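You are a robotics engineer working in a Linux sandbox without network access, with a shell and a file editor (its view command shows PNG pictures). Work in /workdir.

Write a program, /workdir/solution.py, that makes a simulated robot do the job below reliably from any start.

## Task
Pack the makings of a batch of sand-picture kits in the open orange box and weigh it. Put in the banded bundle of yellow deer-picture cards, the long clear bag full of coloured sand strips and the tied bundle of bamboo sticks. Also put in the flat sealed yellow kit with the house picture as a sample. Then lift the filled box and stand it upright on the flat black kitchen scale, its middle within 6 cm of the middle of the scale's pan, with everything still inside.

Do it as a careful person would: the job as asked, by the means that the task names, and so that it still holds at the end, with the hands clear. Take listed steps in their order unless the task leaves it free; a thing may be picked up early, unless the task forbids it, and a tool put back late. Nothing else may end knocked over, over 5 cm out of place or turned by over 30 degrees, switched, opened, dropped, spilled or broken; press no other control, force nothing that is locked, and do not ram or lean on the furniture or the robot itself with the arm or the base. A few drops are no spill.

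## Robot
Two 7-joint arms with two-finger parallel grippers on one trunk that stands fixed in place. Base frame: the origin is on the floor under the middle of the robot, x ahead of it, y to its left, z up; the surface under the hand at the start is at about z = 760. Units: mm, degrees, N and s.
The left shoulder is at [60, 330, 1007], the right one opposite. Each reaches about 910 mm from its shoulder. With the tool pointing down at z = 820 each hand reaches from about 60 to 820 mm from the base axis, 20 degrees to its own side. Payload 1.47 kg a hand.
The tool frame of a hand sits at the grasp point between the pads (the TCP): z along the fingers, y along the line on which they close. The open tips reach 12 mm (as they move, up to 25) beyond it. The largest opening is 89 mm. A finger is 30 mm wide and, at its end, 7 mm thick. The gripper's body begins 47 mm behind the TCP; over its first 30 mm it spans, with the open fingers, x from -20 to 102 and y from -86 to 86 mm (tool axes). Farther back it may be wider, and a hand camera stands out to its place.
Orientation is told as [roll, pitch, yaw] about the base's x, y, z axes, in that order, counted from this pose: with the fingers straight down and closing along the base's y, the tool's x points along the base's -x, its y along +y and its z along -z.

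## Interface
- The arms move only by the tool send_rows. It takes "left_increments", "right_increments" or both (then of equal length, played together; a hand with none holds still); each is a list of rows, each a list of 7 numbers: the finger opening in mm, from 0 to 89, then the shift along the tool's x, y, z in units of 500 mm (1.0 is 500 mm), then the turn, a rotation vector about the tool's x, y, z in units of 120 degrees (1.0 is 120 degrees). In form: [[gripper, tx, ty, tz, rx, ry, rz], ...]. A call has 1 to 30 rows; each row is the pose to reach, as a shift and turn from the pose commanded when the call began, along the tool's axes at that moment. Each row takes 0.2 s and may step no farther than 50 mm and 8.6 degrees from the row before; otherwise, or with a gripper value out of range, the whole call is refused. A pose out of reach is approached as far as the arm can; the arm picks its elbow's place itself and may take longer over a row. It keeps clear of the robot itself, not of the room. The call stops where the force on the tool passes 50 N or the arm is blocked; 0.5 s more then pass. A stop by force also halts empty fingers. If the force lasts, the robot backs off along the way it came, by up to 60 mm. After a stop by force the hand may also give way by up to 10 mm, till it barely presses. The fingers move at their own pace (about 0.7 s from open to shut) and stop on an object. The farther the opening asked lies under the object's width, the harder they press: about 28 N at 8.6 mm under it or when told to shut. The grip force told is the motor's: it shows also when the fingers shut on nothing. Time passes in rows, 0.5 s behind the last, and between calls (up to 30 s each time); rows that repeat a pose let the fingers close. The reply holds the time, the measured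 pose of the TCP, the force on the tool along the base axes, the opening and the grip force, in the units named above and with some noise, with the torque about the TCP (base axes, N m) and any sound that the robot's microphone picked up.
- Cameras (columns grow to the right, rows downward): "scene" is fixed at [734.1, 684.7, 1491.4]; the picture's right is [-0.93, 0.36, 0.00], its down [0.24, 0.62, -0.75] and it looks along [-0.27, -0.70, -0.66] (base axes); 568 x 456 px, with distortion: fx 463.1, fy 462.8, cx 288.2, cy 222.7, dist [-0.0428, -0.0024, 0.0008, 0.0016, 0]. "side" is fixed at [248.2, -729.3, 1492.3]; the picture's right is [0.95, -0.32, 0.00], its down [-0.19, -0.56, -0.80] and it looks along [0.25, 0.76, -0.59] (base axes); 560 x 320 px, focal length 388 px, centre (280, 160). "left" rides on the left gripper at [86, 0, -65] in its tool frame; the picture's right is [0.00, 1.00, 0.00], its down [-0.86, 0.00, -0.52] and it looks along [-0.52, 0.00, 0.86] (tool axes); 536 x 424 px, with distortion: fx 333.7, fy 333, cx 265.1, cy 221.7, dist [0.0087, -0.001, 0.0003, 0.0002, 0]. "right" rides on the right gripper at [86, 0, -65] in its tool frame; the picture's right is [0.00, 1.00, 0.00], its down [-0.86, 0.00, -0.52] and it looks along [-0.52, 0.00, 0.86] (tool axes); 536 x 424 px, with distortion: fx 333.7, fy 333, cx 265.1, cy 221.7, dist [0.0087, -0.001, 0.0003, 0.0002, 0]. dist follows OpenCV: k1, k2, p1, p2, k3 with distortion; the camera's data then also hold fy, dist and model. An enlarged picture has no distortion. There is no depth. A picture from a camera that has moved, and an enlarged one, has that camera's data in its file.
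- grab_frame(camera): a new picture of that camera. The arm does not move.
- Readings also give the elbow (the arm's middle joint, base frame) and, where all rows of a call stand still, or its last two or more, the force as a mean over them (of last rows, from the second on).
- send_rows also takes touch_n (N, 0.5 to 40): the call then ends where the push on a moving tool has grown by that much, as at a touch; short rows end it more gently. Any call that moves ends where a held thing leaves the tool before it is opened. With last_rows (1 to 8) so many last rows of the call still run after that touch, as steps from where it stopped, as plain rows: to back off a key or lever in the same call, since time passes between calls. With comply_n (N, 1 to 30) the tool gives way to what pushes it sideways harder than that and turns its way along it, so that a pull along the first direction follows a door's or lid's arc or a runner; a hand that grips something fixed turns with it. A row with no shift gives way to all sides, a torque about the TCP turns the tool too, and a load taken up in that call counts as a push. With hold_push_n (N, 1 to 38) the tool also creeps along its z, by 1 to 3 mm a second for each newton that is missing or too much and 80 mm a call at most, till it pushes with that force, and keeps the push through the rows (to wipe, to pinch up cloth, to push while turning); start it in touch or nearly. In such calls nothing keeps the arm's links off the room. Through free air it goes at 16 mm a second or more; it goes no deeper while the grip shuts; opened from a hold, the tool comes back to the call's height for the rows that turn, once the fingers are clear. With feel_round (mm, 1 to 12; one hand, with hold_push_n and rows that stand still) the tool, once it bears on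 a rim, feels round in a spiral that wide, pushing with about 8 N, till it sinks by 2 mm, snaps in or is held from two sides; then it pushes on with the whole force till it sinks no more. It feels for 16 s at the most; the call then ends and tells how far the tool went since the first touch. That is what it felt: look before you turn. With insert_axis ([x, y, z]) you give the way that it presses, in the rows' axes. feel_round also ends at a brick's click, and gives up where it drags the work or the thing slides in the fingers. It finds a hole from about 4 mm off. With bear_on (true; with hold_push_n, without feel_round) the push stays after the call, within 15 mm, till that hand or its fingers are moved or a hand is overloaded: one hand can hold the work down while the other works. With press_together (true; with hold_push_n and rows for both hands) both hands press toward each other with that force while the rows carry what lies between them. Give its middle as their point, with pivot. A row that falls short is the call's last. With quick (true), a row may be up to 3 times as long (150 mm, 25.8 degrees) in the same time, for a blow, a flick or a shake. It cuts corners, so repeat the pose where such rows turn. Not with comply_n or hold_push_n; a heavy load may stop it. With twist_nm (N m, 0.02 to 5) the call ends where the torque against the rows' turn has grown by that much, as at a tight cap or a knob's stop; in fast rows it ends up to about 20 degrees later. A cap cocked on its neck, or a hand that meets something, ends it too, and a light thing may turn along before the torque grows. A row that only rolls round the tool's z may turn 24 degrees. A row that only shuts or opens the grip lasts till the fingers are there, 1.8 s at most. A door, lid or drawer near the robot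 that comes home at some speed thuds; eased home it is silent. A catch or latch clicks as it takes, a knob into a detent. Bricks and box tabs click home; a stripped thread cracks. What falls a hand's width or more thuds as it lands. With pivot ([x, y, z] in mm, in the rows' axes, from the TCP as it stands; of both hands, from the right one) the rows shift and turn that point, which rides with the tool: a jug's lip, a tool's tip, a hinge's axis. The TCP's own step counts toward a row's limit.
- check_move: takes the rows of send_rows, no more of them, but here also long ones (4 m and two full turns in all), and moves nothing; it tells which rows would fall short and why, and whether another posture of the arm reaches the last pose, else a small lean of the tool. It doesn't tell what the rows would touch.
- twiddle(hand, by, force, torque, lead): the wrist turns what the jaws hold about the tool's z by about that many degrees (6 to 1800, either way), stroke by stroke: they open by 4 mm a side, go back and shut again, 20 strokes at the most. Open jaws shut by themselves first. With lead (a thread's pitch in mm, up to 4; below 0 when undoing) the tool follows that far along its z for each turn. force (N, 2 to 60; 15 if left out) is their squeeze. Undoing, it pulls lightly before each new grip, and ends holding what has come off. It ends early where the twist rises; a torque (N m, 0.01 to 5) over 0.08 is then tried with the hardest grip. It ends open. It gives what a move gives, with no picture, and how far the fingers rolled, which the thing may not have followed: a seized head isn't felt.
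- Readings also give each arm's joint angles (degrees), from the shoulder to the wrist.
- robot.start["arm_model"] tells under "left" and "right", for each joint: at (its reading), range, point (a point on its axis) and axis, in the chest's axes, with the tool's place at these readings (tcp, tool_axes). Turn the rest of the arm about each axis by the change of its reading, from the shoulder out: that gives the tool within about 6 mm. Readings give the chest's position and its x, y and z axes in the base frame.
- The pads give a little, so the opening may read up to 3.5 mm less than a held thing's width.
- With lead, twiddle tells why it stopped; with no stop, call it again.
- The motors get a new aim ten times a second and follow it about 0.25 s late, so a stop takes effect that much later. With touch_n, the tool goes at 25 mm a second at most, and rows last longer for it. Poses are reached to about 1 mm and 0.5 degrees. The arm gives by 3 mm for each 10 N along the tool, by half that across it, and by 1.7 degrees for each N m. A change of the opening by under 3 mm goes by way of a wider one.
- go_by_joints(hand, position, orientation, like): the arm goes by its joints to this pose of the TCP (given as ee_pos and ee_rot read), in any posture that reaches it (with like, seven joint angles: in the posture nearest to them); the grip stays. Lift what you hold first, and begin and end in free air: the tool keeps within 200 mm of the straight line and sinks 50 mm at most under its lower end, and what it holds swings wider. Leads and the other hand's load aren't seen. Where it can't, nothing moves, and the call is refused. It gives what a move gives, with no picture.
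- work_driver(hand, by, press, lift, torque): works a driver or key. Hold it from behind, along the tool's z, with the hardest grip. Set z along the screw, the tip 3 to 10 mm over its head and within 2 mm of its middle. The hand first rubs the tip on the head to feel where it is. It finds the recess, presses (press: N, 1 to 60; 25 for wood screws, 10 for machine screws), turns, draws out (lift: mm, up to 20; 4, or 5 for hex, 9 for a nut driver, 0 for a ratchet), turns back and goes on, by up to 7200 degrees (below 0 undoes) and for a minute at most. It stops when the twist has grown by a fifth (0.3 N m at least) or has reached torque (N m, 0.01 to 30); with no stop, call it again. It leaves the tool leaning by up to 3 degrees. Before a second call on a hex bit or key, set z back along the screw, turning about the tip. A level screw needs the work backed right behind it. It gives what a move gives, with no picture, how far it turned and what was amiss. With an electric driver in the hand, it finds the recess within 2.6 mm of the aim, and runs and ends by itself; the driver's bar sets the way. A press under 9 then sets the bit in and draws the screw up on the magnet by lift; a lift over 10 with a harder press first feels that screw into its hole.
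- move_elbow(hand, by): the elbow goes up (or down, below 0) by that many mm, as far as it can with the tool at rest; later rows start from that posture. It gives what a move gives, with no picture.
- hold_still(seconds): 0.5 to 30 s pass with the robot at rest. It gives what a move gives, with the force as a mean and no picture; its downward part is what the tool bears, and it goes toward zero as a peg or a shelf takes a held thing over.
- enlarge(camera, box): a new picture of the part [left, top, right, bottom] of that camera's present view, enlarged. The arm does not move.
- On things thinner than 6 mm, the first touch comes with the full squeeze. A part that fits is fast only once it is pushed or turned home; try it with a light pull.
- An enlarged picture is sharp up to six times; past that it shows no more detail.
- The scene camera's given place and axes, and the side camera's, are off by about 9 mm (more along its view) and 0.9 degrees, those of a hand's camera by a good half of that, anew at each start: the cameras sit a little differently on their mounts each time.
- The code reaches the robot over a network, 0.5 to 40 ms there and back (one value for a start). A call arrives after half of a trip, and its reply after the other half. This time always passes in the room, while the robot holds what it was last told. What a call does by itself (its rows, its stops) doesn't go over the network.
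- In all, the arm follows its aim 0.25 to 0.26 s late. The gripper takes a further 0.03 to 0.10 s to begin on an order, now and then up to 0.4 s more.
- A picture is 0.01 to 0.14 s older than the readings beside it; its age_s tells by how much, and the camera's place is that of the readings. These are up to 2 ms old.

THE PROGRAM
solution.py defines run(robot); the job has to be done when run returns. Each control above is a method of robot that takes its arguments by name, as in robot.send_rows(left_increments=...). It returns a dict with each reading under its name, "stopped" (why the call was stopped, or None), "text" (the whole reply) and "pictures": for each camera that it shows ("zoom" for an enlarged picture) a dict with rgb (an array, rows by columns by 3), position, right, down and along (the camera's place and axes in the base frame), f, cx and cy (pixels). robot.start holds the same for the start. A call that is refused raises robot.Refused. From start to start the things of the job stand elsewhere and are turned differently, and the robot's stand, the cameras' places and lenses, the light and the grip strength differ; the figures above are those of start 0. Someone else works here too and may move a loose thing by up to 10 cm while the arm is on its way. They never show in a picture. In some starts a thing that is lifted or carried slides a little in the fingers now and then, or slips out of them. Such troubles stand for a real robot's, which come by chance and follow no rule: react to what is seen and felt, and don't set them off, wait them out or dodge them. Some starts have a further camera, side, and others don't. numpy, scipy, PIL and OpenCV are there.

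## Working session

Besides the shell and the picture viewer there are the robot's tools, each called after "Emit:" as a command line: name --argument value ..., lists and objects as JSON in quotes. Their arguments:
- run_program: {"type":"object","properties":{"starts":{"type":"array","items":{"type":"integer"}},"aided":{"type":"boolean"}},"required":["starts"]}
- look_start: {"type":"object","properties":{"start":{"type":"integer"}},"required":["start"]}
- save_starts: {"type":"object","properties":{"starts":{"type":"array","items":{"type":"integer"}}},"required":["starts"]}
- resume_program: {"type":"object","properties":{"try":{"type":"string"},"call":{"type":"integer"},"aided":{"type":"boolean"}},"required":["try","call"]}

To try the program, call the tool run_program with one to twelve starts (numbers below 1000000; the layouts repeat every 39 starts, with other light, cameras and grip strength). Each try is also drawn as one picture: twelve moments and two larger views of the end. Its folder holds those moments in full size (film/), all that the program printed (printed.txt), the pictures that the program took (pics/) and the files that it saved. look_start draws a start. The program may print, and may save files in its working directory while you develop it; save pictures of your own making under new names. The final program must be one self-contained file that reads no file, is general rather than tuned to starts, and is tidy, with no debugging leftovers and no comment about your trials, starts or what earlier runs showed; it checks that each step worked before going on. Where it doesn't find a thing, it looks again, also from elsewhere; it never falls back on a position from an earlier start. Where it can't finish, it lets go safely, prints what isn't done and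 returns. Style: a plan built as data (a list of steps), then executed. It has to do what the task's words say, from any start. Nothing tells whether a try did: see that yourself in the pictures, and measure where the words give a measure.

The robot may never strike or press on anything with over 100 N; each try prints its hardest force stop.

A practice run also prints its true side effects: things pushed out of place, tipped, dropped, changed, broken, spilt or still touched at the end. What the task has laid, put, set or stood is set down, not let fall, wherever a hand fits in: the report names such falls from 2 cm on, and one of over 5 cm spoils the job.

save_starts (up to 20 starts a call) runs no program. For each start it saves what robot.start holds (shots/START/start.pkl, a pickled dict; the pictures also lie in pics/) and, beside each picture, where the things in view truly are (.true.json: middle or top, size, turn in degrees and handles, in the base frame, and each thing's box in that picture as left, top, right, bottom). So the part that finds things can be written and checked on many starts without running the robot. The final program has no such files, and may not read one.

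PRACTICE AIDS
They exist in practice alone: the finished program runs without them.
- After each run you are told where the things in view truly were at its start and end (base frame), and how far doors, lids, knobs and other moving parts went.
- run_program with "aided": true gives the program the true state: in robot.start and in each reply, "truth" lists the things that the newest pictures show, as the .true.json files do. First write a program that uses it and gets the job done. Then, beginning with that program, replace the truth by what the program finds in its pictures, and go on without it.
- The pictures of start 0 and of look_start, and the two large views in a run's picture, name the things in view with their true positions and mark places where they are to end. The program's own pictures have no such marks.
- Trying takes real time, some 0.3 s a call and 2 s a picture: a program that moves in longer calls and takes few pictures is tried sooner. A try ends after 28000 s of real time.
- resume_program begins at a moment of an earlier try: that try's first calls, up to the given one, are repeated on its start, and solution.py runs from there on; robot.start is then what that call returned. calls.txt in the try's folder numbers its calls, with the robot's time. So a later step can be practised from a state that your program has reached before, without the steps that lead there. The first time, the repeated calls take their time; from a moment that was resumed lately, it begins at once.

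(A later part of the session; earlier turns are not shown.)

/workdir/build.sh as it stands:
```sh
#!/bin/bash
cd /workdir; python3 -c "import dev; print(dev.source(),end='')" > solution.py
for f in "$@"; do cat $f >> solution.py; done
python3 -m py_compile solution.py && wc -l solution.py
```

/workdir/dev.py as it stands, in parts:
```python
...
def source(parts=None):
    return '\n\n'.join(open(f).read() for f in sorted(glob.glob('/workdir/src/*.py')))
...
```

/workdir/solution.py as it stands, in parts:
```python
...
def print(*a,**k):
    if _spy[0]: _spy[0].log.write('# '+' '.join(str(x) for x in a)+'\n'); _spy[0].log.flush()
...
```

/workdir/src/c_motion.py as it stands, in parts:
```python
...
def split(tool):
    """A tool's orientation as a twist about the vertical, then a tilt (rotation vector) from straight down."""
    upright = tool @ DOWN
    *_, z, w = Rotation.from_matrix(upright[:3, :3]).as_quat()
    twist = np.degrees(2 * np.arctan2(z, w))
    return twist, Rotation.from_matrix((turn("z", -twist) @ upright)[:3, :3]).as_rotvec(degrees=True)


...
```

View /workdir/v/a.png

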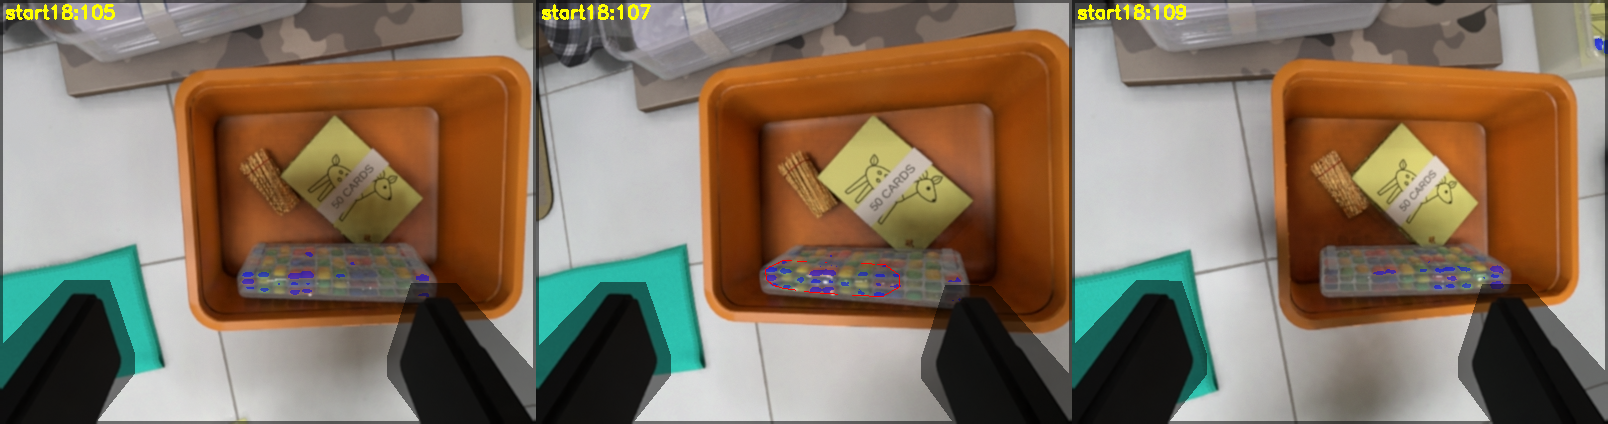

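```bash
cd /workdir && ./build.sh && python3 -m pyflakes solution.py 2>/dev/null; awk 'length>120' solution.py | wc -l; grep -n -i -E 'truth|open\(|pickle|debug|trial|run [0-9]|start [0-9]' solution.py
```

```text
1813 solution.py
0
```

Emit:
run_program --starts '[100,101,102,103,104,105,106,107,108,109,110,111]'

```text
start 100: the program ran to its end; ended at 431 s after 179 calls; force stops 0; side effects: none; picture: runs/032_start100/film.png
truly, at the start (base frame, mm): card bundle middle [396.0, -124.0, 770.0], turned 176.0 degrees; orange delivery box middle [671.0, 96.0, 815.0], turned 161.0 degrees; bag of sand strips middle [393.0, 68.0, 772.0], turned 112.0 degrees; stick bundle middle [594.0, 291.0, 792.0], turned 180.0 degrees; stiff sealed kit middle [374.0, 356.0, 764.0], turned -44.0 degrees; kitchen scale pan top [668.0, -240.0, 778.0], turned -90.0 degrees; kitchen scale tare button middle [564.0, -295.0, 779.0], slid to -0.0 (shut 0.0, open 2.0); kitchen scale middle [650.0, -240.0, 769.0], turned -90.0 degrees
truly, at the end (base frame, mm): card bundle middle [671.0, -241.0, 792.0], turned -127.0 degrees; orange delivery box middle [676.0, -241.0, 833.0], turned 90.0 degrees; bag of sand strips middle [675.0, -235.0, 814.0], turned 32.0 degrees; stick bundle middle [711.0, -166.0, 814.0], turned -60.0 degrees; stiff sealed kit middle [673.0, -270.0, 830.0], turned 1.0 degrees; kitchen scale pan top [668.0, -240.0, 778.0], turned -90.0 degrees; kitchen scale tare button middle [564.0, -295.0, 779.0], slid to -0.0 (shut 0.0, open 2.0); marker pen middle [605.0, -600.0, 769.0], turned -78.0 degrees
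truly, parts that move: kitchen scale tare button slides from 0 (shut) to 2 (open) mm: -0 at the start, -0 to -0 on the way, -0 at the end
Done: find the things on the table
Done: put the bundle of deer cards in the box
Trying to put the bag of sand strips in the box: the bag slipped out of the fingers
Done: put the bag of sand strips in the box
Done: put the bundle of bamboo sticks in the box
Done: put the sealed house kit in the box
Done: stand the filled box on the scale

start 101: the program ran to its end; ended at 412 s after 176 calls; force stops 0; side effects: none; picture: runs/032_start101/film.png
truly, at the start (base frame, mm): card bundle middle [400.0, -240.0, 770.0], turned 120.0 degrees; orange delivery box middle [738.0, 144.0, 815.0], turned -93.0 degrees; bag of sand strips middle [482.0, 37.0, 772.0], turned 157.0 degrees; stick bundle middle [768.0, 338.0, 792.0], turned 122.0 degrees; stiff sealed kit middle [517.0, 393.0, 764.0], turned 45.0 degrees; kitchen scale pan top [718.0, -190.0, 778.0], turned -90.0 degrees; kitchen scale tare button middle [614.0, -245.0, 779.0], slid to -0.0 (shut 0.0, open 2.0)
truly, at the end (base frame, mm): card bundle middle [735.0, -203.0, 792.0], turned 46.0 degrees; orange delivery box middle [727.0, -191.0, 833.0], turned -90.0 degrees; bag of sand strips middle [734.0, -206.0, 814.0], turned 27.0 degrees; stick bundle middle [767.0, -124.0, 814.0], turned -135.0 degrees; stiff sealed kit middle [729.0, -211.0, 830.0], turned 0.0 degrees; kitchen scale pan top [718.0, -190.0, 778.0], turned -90.0 degrees
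truly, parts that move: kitchen scale tare button slides from 0 (shut) to 2 (open) mm: -0 at the start, -0 to -0 on the way, -0 at the end
Done: find the things on the table
Done: put the bundle of deer cards in the box
Trying to put the bag of sand strips in the box: the bag slipped out of the fingers
Done: put the bag of sand strips in the box
Done: put the bundle of bamboo sticks in the box
Done: put the sealed house kit in the box
Done: stand the filled box on the scale

start 102: the program ran to its end; ended at 383 s after 163 calls; force stops 0; side effects: none; picture: runs/032_start102/film.png
truly, at the start (base frame, mm): card bundle middle [409.0, -134.0, 770.0], turned 180.0 degrees; orange delivery box middle [757.0, 96.0, 815.0], turned -4.0 degrees; bag of sand strips middle [484.0, 129.0, 772.0], turned -103.0 degrees; stick bundle middle [816.0, 317.0, 792.0], turned -22.0 degrees; stiff sealed kit middle [529.0, 321.0, 764.0], turned -158.0 degrees; kitchen scale pan top [718.0, -240.0, 778.0], turned -90.0 degrees
truly, at the end (base frame, mm): card bundle middle [728.0, -241.0, 792.0], turned -143.0 degrees; orange delivery box middle [728.0, -239.0, 833.0], turned -90.0 degrees; bag of sand strips middle [729.0, -239.0, 814.0], turned 150.0 degrees; stick bundle middle [769.0, -305.0, 814.0], turned -110.0 degrees; stiff sealed kit middle [726.0, -216.0, 830.0], turned -177.0 degrees; kitchen scale pan top [718.0, -240.0, 778.0], turned -90.0 degrees
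truly, parts that move: kitchen scale tare button slides from 0 (shut) to 2 (open) mm: -0 at the start, -0 to -0 on the way, -0 at the end; top stock drawer slides from 0 (shut) to 475 (open) mm: 0 at the start, 0 to 0 on the way, 0 at the end
Done: find the things on the table
Done: put the bundle of deer cards in the box
Trying to put the bag of sand strips in the box: the bag moved
Done: put the bag of sand strips in the box
Done: put the bundle of bamboo sticks in the box
Done: put the sealed house kit in the box
Done: stand the filled box on the scale

start 103: the program ran to its end; ended at 433 s after 195 calls; force stops 0; side effects: none; picture: runs/032_start103/film.png
truly, at the start (base frame, mm): card bundle middle [465.0, -294.0, 770.0], turned 92.0 degrees; orange delivery box middle [729.0, 56.0, 815.0], turned -175.0 degrees; bag of sand strips middle [451.0, 138.0, 772.0], turned 44.0 degrees; stick bundle middle [806.0, 278.0, 792.0], turned 13.0 degrees; stiff sealed kit middle [470.0, 358.0, 764.0], turned 159.0 degrees; kitchen scale pan top [718.0, -190.0, 778.0], turned -90.0 degrees
truly, at the end (base frame, mm): card bundle middle [732.0, -171.0, 792.0], turned -39.0 degrees; orange delivery box middle [727.0, -188.0, 833.0], turned 90.0 degrees; bag of sand strips middle [725.0, -185.0, 814.0], turned -28.0 degrees; stick bundle middle [766.0, -261.0, 814.0], turned -4.0 degrees; stiff sealed kit middle [727.0, -170.0, 830.0], turned 179.0 degrees; kitchen scale pan top [718.0, -190.0, 778.0], turned -90.0 degrees
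truly, parts that move: kitchen scale tare button slides from 0 (shut) to 2 (open) mm: -0 at the start, -0 to -0 on the way, -0 at the end
Done: find the things on the table
Trying to put the bundle of deer cards in the box: the cards slipped out of the fingers
Trying to put the bundle of deer cards in the box: the fingers met something beside the cards
Done: put the bundle of deer cards in the box
Done: put the bag of sand strips in the box
Done: put the bundle of bamboo sticks in the box
Done: put the sealed house kit in the box
Done: stand the filled box on the scale

start 104: the program ran to its end; ended at 330 s after 143 calls; force stops 0; side effects: none; picture: runs/032_start104/film.png
truly, at the start (base frame, mm): card bundle middle [463.0, -361.0, 770.0], turned -76.0 degrees; orange delivery box middle [656.0, 47.0, 815.0], turned -8.0 degrees; bag of sand strips middle [425.0, 70.0, 772.0], turned 94.0 degrees; stick bundle middle [665.0, 265.0, 792.0], turned -158.0 degrees; stiff sealed kit middle [481.0, 243.0, 764.0], turned -178.0 degrees; kitchen scale pan top [668.0, -190.0, 778.0], turned -90.0 degrees
truly, at the end (base frame, mm): card bundle middle [673.0, -191.0, 792.0], turned 132.0 degrees; orange delivery box middle [675.0, -189.0, 833.0], turned -90.0 degrees; bag of sand strips middle [673.0, -189.0, 814.0], turned 30.0 degrees; stick bundle middle [631.0, -248.0, 814.0], turned -29.0 degrees; stiff sealed kit middle [675.0, -149.0, 830.0], turned -3.0 degrees; kitchen scale pan top [668.0, -190.0, 778.0], turned -90.0 degrees; marker pen middle [605.0, -550.0, 769.0], turned -78.0 degrees; kitchen scale tare button middle [564.0, -245.0, 779.0], slid to -0.0 (shut 0.0, open 2.0)
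truly, parts that move: kitchen scale tare button slides from 0 (shut) to 2 (open) mm: -0 at the start, -0 to -0 on the way, -0 at the end
Done: find the things on the table
Done: put the bundle of deer cards in the box
Done: put the bag of sand strips in the box
Done: put the bundle of bamboo sticks in the box
Done: put the sealed house kit in the box
Done: stand the filled box on the scale

start 105: the program ran to its end; ended at 327 s after 144 calls; force stops 0; side effects: none; picture: runs/032_start105/film.png
truly, at the start (base frame, mm): card bundle middle [455.0, -244.0, 770.0], turned -83.0 degrees; orange delivery box middle [790.0, 40.0, 815.0], turned -90.0 degrees; bag of sand strips middle [469.0, -19.0, 772.0], turned 92.0 degrees; stick bundle middle [865.0, 254.0, 792.0], turned -23.0 degrees; stiff sealed kit middle [572.0, 233.0, 764.0], turned 42.0 degrees; kitchen scale pan top [768.0, -240.0, 778.0], turned -90.0 degrees
truly, at the end (base frame, mm): card bundle middle [786.0, -258.0, 792.0], turned 46.0 degrees; orange delivery box middle [777.0, -239.0, 833.0], turned -90.0 degrees; bag of sand strips middle [781.0, -229.0, 814.0], turned 33.0 degrees; stick bundle middle [821.0, -177.0, 814.0], turned -4.0 degrees; stiff sealed kit middle [778.0, -241.0, 830.0], turned -9.0 degrees; kitchen scale pan top [768.0, -240.0, 778.0], turned -90.0 degrees
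truly, parts that move: kitchen scale tare button slides from 0 (shut) to 2 (open) mm: -0 at the start, -0 to -0 on the way, -0 at the end
Done: find the things on the table
Done: put the bundle of deer cards in the box
Done: put the bag of sand strips in the box
Done: put the bundle of bamboo sticks in the box
Done: put the sealed house kit in the box
Done: stand the filled box on the scale

start 106: the program ran to its end; ended at 328 s after 144 calls; force stops 0; side effects: none; picture: runs/032_start106/film.png
truly, at the start (base frame, mm): card bundle middle [555.0, -409.0, 770.0], turned -174.0 degrees; orange delivery box middle [740.0, 40.0, 815.0], turned -90.0 degrees; bag of sand strips middle [492.0, -158.0, 772.0], turned 147.0 degrees; stick bundle middle [735.0, 235.0, 792.0], turned -53.0 degrees; stiff sealed kit middle [449.0, 255.0, 764.0], turned 153.0 degrees; kitchen scale pan top [718.0, -240.0, 778.0], turned -90.0 degrees
truly, at the end (base frame, mm): card bundle middle [728.0, -263.0, 792.0], turned -139.0 degrees; orange delivery box middle [725.0, -242.0, 833.0], turned -90.0 degrees; bag of sand strips middle [733.0, -255.0, 814.0], turned 155.0 degrees; stick bundle middle [678.0, -205.0, 814.0], turned -108.0 degrees; stiff sealed kit middle [749.0, -215.0, 830.0], turned -91.0 degrees; kitchen scale pan top [718.0, -240.0, 778.0], turned -90.0 degrees
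truly, parts that move: kitchen scale tare button slides from 0 (shut) to 2 (open) mm: -0 at the start, -0 to -0 on the way, -0 at the end
Done: find the things on the table
Done: put the bundle of deer cards in the box
Done: put the bag of sand strips in the box
Done: put the bundle of bamboo sticks in the box
Done: put the sealed house kit in the box
Done: stand the filled box on the scale

start 107: the program ran to its end; ended at 352 s after 148 calls; force stops 0; side effects: none; picture: runs/032_start107/film.png
truly, at the start (base frame, mm): card bundle middle [510.0, -130.0, 770.0], turned -62.0 degrees; orange delivery box middle [727.0, 18.0, 815.0], turned 111.0 degrees; bag of sand strips middle [477.0, 44.0, 772.0], turned -95.0 degrees; stick bundle middle [827.0, 309.0, 792.0], turned 164.0 degrees; stiff sealed kit middle [451.0, 315.0, 764.0], turned 73.0 degrees; kitchen scale pan top [718.0, -240.0, 778.0], turned -90.0 degrees; kitchen scale tare button middle [614.0, -295.0, 779.0], slid to -0.0 (shut 0.0, open 2.0)
truly, at the end (base frame, mm): card bundle middle [731.0, -240.0, 792.0], turned -40.0 degrees; orange delivery box middle [727.0, -239.0, 833.0], turned 90.0 degrees; bag of sand strips middle [729.0, -238.0, 814.0], turned -149.0 degrees; stick bundle middle [768.0, -176.0, 814.0], turned -147.0 degrees; stiff sealed kit middle [727.0, -243.0, 830.0], turned -5.0 degrees
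truly, parts that move: kitchen scale tare button slides from 0 (shut) to 2 (open) mm: -0 at the start, -0 to -0 on the way, -0 at the end
Done: find the things on the table
Done: put the bundle of deer cards in the box
Done: put the bag of sand strips in the box
Done: put the bundle of bamboo sticks in the box
Done: put the sealed house kit in the box
Done: stand the filled box on the scale

start 108: the program ran to its end; ended at 429 s after 192 calls; force stops 0; side effects: none; picture: runs/032_start108/film.png
truly, at the start (base frame, mm): card bundle middle [436.0, -201.0, 770.0], turned -141.0 degrees; orange delivery box middle [705.0, -42.0, 815.0], turned 99.0 degrees; bag of sand strips middle [491.0, -16.0, 772.0], turned 83.0 degrees; stick bundle middle [793.0, 177.0, 792.0], turned 94.0 degrees; stiff sealed kit middle [479.0, 132.0, 764.0], turned -29.0 degrees; kitchen scale pan top [668.0, -290.0, 778.0], turned -90.0 degrees; kitchen scale tare button middle [564.0, -345.0, 779.0], slid to -0.0 (shut 0.0, open 2.0)
truly, at the end (base frame, mm): card bundle middle [673.0, -289.0, 792.0], turned 134.0 degrees; orange delivery box middle [675.0, -289.0, 833.0], turned 90.0 degrees; bag of sand strips middle [677.0, -282.0, 814.0], turned -34.0 degrees; stick bundle middle [716.0, -362.0, 814.0], turned 117.0 degrees; stiff sealed kit middle [675.0, -250.0, 830.0], turned 2.0 degrees; kitchen scale pan top [668.0, -290.0, 778.0], turned -90.0 degrees; kitchen scale tare button middle [564.0, -345.0, 779.0], slid to -0.0 (shut 0.0, open 2.0)
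truly, parts that move: kitchen scale tare button slides from 0 (shut) to 2 (open) mm: -0 at the start, -0 to -0 on the way, -0 at the end
Done: find the things on the table
Trying to put the bundle of deer cards in the box: the cards slipped out of the fingers
Done: put the bundle of deer cards in the box
Trying to put the bag of sand strips in the box: the bag slipped out of the fingers
Done: put the bag of sand strips in the box
Done: put the bundle of bamboo sticks in the box
Done: put the sealed house kit in the box
Done: stand the filled box on the scale

start 109: the program ran to its end; ended at 327 s after 144 calls; force stops 0; side effects: none; picture: runs/032_start109/film.png
truly, at the start (base frame, mm): card bundle middle [457.0, -110.0, 770.0], turned 96.0 degrees; orange delivery box middle [683.0, 117.0, 815.0], turned -86.0 degrees; bag of sand strips middle [505.0, 86.0, 772.0], turned -163.0 degrees; stick bundle middle [719.0, 286.0, 792.0], turned -104.0 degrees; stiff sealed kit middle [485.0, 424.0, 764.0], turned 40.0 degrees; kitchen scale pan top [668.0, -190.0, 778.0], turned -90.0 degrees; kitchen scale tare button middle [564.0, -245.0, 779.0], slid to -0.0 (shut 0.0, open 2.0); kitchen scale middle [650.0, -190.0, 769.0], turned -90.0 degrees
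truly, at the end (base frame, mm): card bundle middle [676.0, -191.0, 792.0], turned 137.0 degrees; orange delivery box middle [674.0, -190.0, 833.0], turned -89.0 degrees; bag of sand strips middle [679.0, -190.0, 814.0], turned -161.0 degrees; stick bundle middle [628.0, -242.0, 814.0], turned 166.0 degrees; stiff sealed kit middle [673.0, -156.0, 830.0], turned 0.0 degrees; kitchen scale pan top [668.0, -190.0, 778.0], turned -90.0 degrees; marker pen middle [605.0, -550.0, 769.0], turned -78.0 degrees
truly, parts that move: kitchen scale tare button slides from 0 (shut) to 2 (open) mm: -0 at the start, -0 to -0 on the way, -0 at the end
Done: find the things on the table
Done: put the bundle of deer cards in the box
Done: put the bag of sand strips in the box
Done: put the bundle of bamboo sticks in the box
Done: put the sealed house kit in the box
Done: stand the filled box on the scale

start 110: the program ran to its end; ended at 317 s after 142 calls; force stops 0; side effects: none; picture: runs/032_start110/film.png
truly, at the start (base frame, mm): card bundle middle [538.0, -210.0, 770.0], turned 121.0 degrees; orange delivery box middle [790.0, -10.0, 815.0], turned -90.0 degrees; bag of sand strips middle [520.0, -55.0, 772.0], turned 61.0 degrees; stick bundle middle [721.0, 184.0, 792.0], turned -147.0 degrees; stiff sealed kit middle [571.0, 125.0, 764.0], turned -167.0 degrees; kitchen scale pan top [768.0, -290.0, 778.0], turned -90.0 degrees
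truly, at the end (base frame, mm): card bundle middle [778.0, -306.0, 792.0], turned 48.0 degrees; orange delivery box middle [775.0, -291.0, 833.0], turned -90.0 degrees; bag of sand strips middle [775.0, -300.0, 814.0], turned 145.0 degrees; stick bundle middle [740.0, -255.0, 814.0], turned 130.0 degrees; stiff sealed kit middle [768.0, -320.0, 830.0], turned 1.0 degrees; kitchen scale pan top [768.0, -290.0, 778.0], turned -90.0 degrees
truly, parts that move: kitchen scale tare button slides from 0 (shut) to 2 (open) mm: -0 at the start, -0 to -0 on the way, -0 at the end
Done: find the things on the table
Done: put the bundle of deer cards in the box
Done: put the bag of sand strips in the box
Done: put the bundle of bamboo sticks in the box
Done: put the sealed house kit in the box
Done: stand the filled box on the scale

start 111: the program ran to its end; ended at 409 s after 176 calls; force stops 0; side effects: none; picture: runs/032_start111/film.png
truly, at the start (base frame, mm): card bundle middle [443.0, -137.0, 770.0], turned -13.0 degrees; orange delivery box middle [706.0, 0.0, 815.0], turned -90.0 degrees; bag of sand strips middle [445.0, 46.0, 772.0], turned 108.0 degrees; stick bundle middle [745.0, 257.0, 792.0], turned 57.0 degrees; stiff sealed kit middle [552.0, 356.0, 764.0], turned -87.0 degrees; kitchen scale pan top [718.0, -290.0, 778.0], turned -90.0 degrees
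truly, at the end (base frame, mm): card bundle middle [731.0, -295.0, 792.0], turned 39.0 degrees; orange delivery box middle [728.0, -293.0, 833.0], turned -90.0 degrees; bag of sand strips middle [729.0, -292.0, 814.0], turned 30.0 degrees; stick bundle middle [771.0, -218.0, 814.0], turned 31.0 degrees; stiff sealed kit middle [728.0, -302.0, 830.0], turned -2.0 degrees; kitchen scale pan top [718.0, -290.0, 778.0], turned -90.0 degrees; kitchen scale tare button middle [614.0, -345.0, 779.0], slid to -0.0 (shut 0.0, open 2.0)
truly, parts that move: kitchen scale tare button slides from 0 (shut) to 2 (open) mm: -0 at the start, -0 to -0 on the way, -0 at the end; top stock drawer slides from 0 (shut) to 475 (open) mm: 0 at the start, 0 to 0 on the way, 0 at the end
Done: find the things on the table
Done: put the bundle of deer cards in the box
Done: put the bag of sand strips in the box
Done: put the bundle of bamboo sticks in the box
Trying to put the sealed house kit in the box: the kit slipped out of the fingers
Done: put the sealed house kit in the box
Done: stand the filled box on the scale
```

```bash
cd /workdir && cp solution.py fallback_032.py && python3 -c "import dev; print(dev.source()==open('solution.py').read())" && ls runs/032_start100 runs/032_start100/film && python3 - <<'E'
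import numpy as np
# end states as reported: box (x,y,z,yaw), pan, cards, bag, sticks, kit
R={100:((676,-241,833,90),(668,-240),(671,-241,792),(675,-235,814),(711,-166,814),(673,-270,830)),
101:((727,-191,833,-90),(718,-190),(735,-203,792),(734,-206,814),(767,-124,814),(729,-211,830)),
102:((728,-239,833,-90),(718,-240),(728,-241,792),(729,-239,814),(769,-305,814),(726,-216,830)),
103:((727,-188,833,90),(718,-190),(732,-171,792),(725,-185,814),(766,-261,814),(727,-170,830)),
104:((675,-189,833,-90),(668,-190),(673,-191,792),(673,-189,814),(631,-248,814),(675,-149,830)),
105:((777,-239,833,-90),(768,-240),(786,-258,792),(781,-229,814),(821,-177,814),(778,-241,830)),
106:((725,-242,833,-90),(718,-240),(728,-263,792),(733,-255,814),(678,-205,814),(749,-215,830)),
107:((727,-239,833,90),(718,-240),(731,-240,792),(729,-238,814),(768,-176,814),(727,-243,830)),
108:((675,-289,833,90),(668,-290),(673,-289,792),(677,-282,814),(716,-362,814),(675,-250,830)),
109:((674,-190,833,-89),(668,-190),(676,-191,792),(679,-190,814),(628,-242,814),(673,-156,830)),
110:((775,-291,833,-90),(768,-290),(778,-306,792),(775,-300,814),(740,-255,814),(768,-320,830)),
111:((728,-293,833,-90),(718,-290),(731,-295,792),(729,-292,814),(771,-218,814),(728,-302,830))}
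for s,(b,p,*it) in R.items():
    print(s,'off pan %.1f'%np.hypot(b[0]-p[0],b[1]-p[1]),'inside',all(abs(i[0]-b[0])<84 and abs(i[1]-b[1])<114 and 778<i[2]<888 for i in it))
E
```

```text
True
runs/032_start100:
calls.txt
film
film.png
pics
printed.txt
solution.py

runs/032_start100/film:
00_0s.png
01_19s.png
02_50s.png
03_73s.png
04_99s.png
05_135s.png
06_167s.png
07_218s.png
08_259s.png
09_307s.png
10_384s.png
11_431s.png
100 off pan 8.1 inside True
101 off pan 9.1 inside True
102 off pan 10.0 inside True
103 off pan 9.2 inside True
104 off pan 7.1 inside True
105 off pan 9.1 inside True
106 off pan 7.3 inside True
107 off pan 9.1 inside True
108 off pan 7.1 inside True
109 off pan 6.0 inside True
110 off pan 7.1 inside True
111 off pan 10.4 inside True
```

View /workdir/runs/032_start103/film.png

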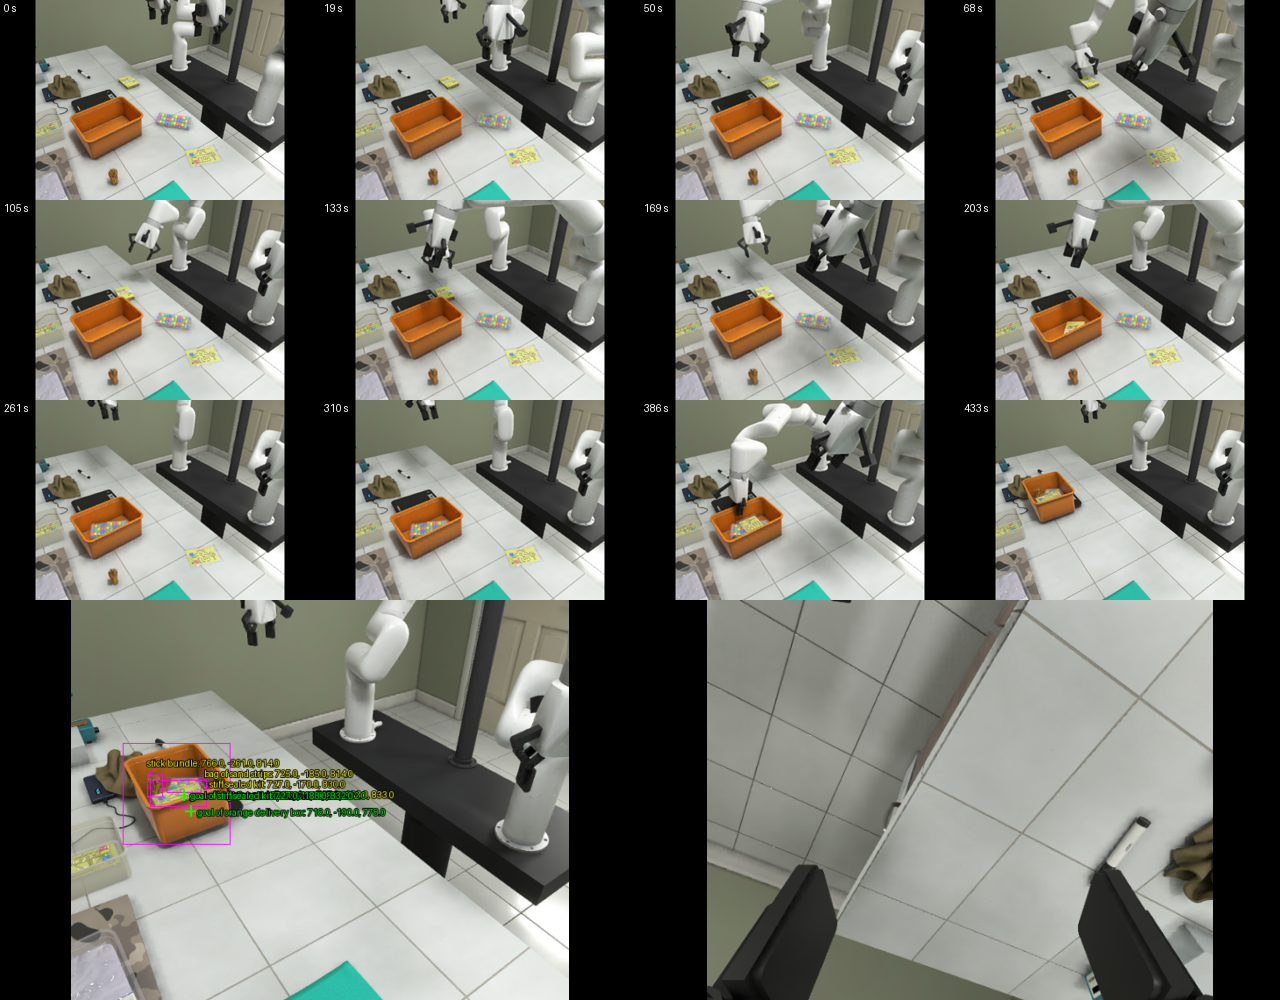

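```bash
cd /workdir && python3 - <<'E'
import glob,os,cv2,numpy as np
ims=[]
for s in range(100,112):
    fs=sorted(glob.glob(f'runs/032_start{s}/pics/*.png'),key=lambda f:int(os.path.basename(f).split('_')[0]))
    im=cv2.imread(fs[-3]); im=cv2.resize(im,(402,318)); cv2.putText(im,str(s),(5,20),0,0.7,(0,255,255),2); ims.append(im)
cv2.imwrite('v/end032.png',np.vstack([np.hstack(ims[i:i+4]) for i in (0,4,8)]))
E
sed -n 30,85p runs/032_start103/calls.txt | cut -c1-170; ls runs/032_start103/pics | grep png | tr '\n' ' ' | cut -c1-900
```

```text
30 64.7 s send_rows
31 64.7 s grab_frame
32 65.1 s check_move
33 68.1 s send_rows
34 68.1 s grab_frame
35 70.7 s send_rows
36 72.3 s send_rows
37 76.8 s send_rows
38 81.3 s send_rows
39 87.3 s send_rows
40 88.4 s send_rows
41 88.4 s grab_frame
42 91.4 s go_by_joints
43 97.1 s send_rows
44 97.1 s grab_frame
45 99.5 s send_rows
46 99.5 s grab_frame
47 101.7 s send_rows
48 101.7 s grab_frame
49 105.1 s send_rows
50 105.1 s grab_frame
51 108.7 s send_rows
52 108.7 s grab_frame
53 114.7 s send_rows
54 117.1 s send_rows
55 117.1 s grab_frame
56 119.9 s send_rows
57 119.9 s grab_frame
58 120.3 s check_move
59 123.2 s send_rows
60 123.3 s grab_frame
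61 125.8 s send_rows
62 128.5 s send_rows
63 133.2 s send_rows
64 133.2 s grab_frame
65 137.4 s go_by_joints
66 141.7 s send_rows
67 141.7 s grab_frame
68 144.1 s send_rows
69 144.2 s grab_frame
70 146.5 s send_rows
71 146.6 s grab_frame
72 150.3 s send_rows
73 150.4 s grab_frame
74 153.8 s send_rows
75 153.9 s grab_frame
76 160.1 s send_rows
77 162.4 s send_rows
78 162.5 s grab_frame
79 165.6 s go_by_joints
80 168.4 s send_rows
81 168.4 s grab_frame
82 168.8 s check_move
83 171.5 s send_rows
84 171.6 s grab_frame
85 174.3 s send_rows
000_left.png 000_right.png 000_scene.png 000_side.png 005_left.png 007_left.png 010_left.png 012_left.png 015_left.png 019_right.png 022_right.png 024_right.png 027_right.png 029_right.png 032_right.png 036_left.png 040_right.png 044_right.png 053_left.png 057_right.png 059_right.png 061_right.png 064_right.png 066_right.png 070_left.png 072_right.png 076_right.png 081_left.png 085_right.png 087_right.png 089_right.png 092_right.png 094_right.png 098_left.png 101_right.png 105_right.png 110_left.png 117_right.png 121_left.png 126_right.png 128_left.png 131_left.png 136_right.png 143_left.png 146_left.png 151_right.png 153_left.png 156_left.png 161_right.png 169_left.png 170_left.png 175_right.png 177_left.png 180_left.png 188_right.png 196_left.png 200_right.png 202_right.png 205_left.png 208_left.png 225_right.png 227_right.png 229_right.png 
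```

View /workdir/v/end032.png

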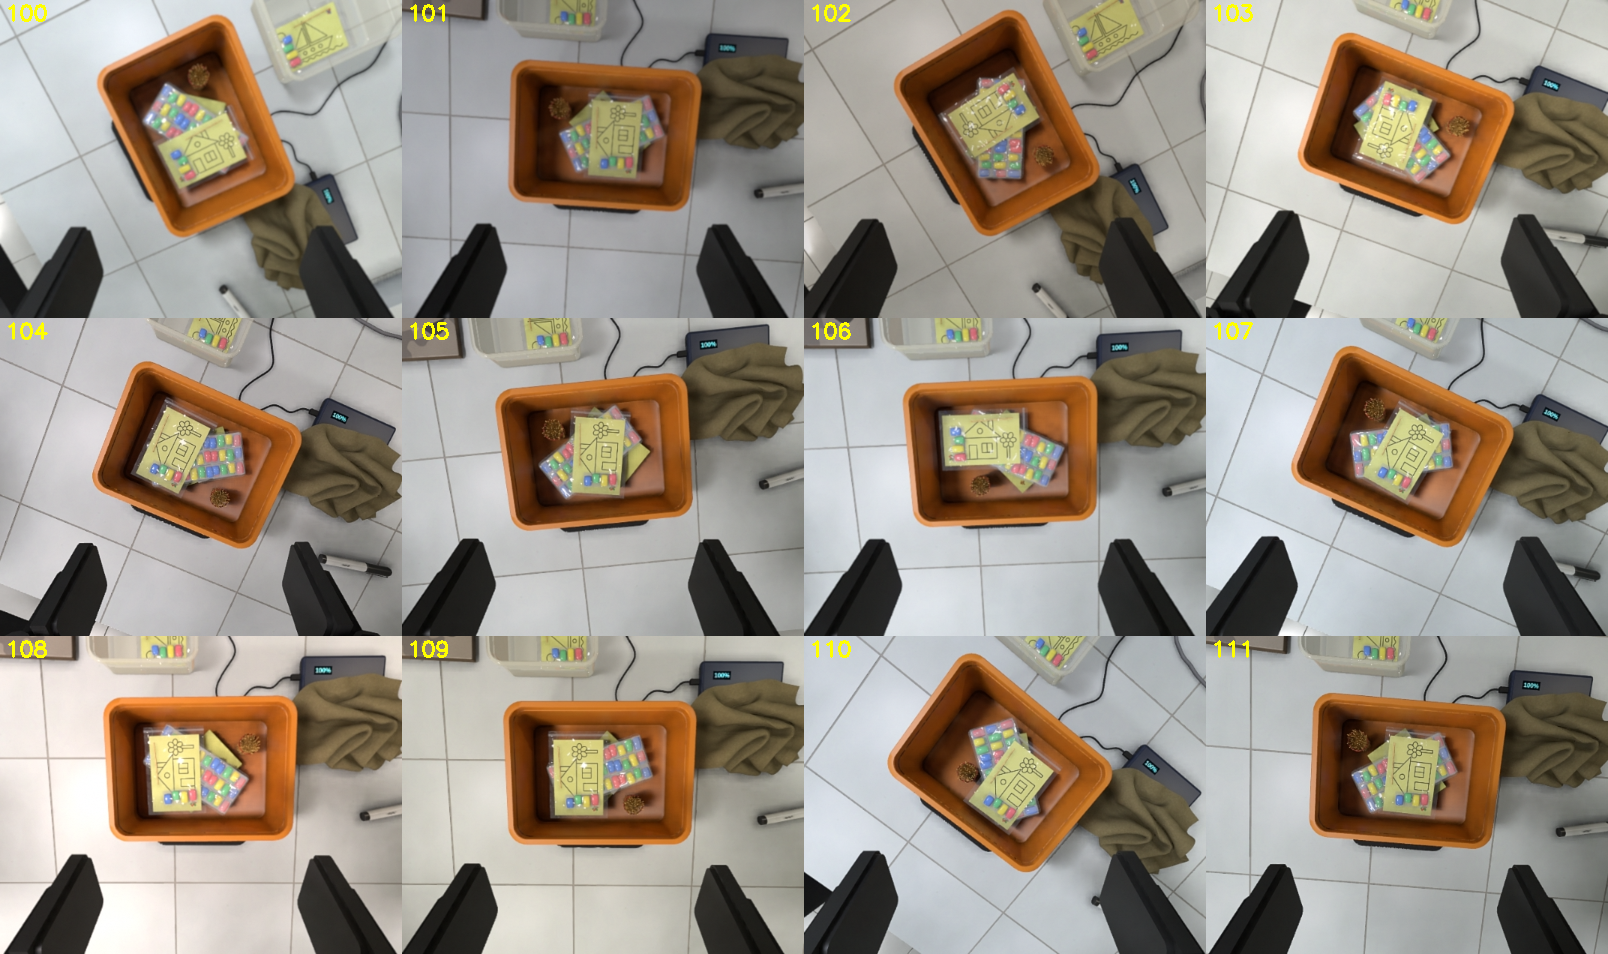

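```bash
cd /workdir && python3 - <<'E'
import cv2,numpy as np
ims=[]
for n in ('044_right','057_right','061_right','064_right','072_right','076_right','087_right','101_right','105_right'):
    im=cv2.imread(f'runs/032_start103/pics/{n}.png'); cv2.putText(im,n,(5,20),0,0.7,(0,255,255),2); ims.append(im)
cv2.imwrite('v/s103.png',np.vstack([np.hstack(ims[i:i+3]) for i in (0,3,6)]))
E
```

```text
(no output)
```

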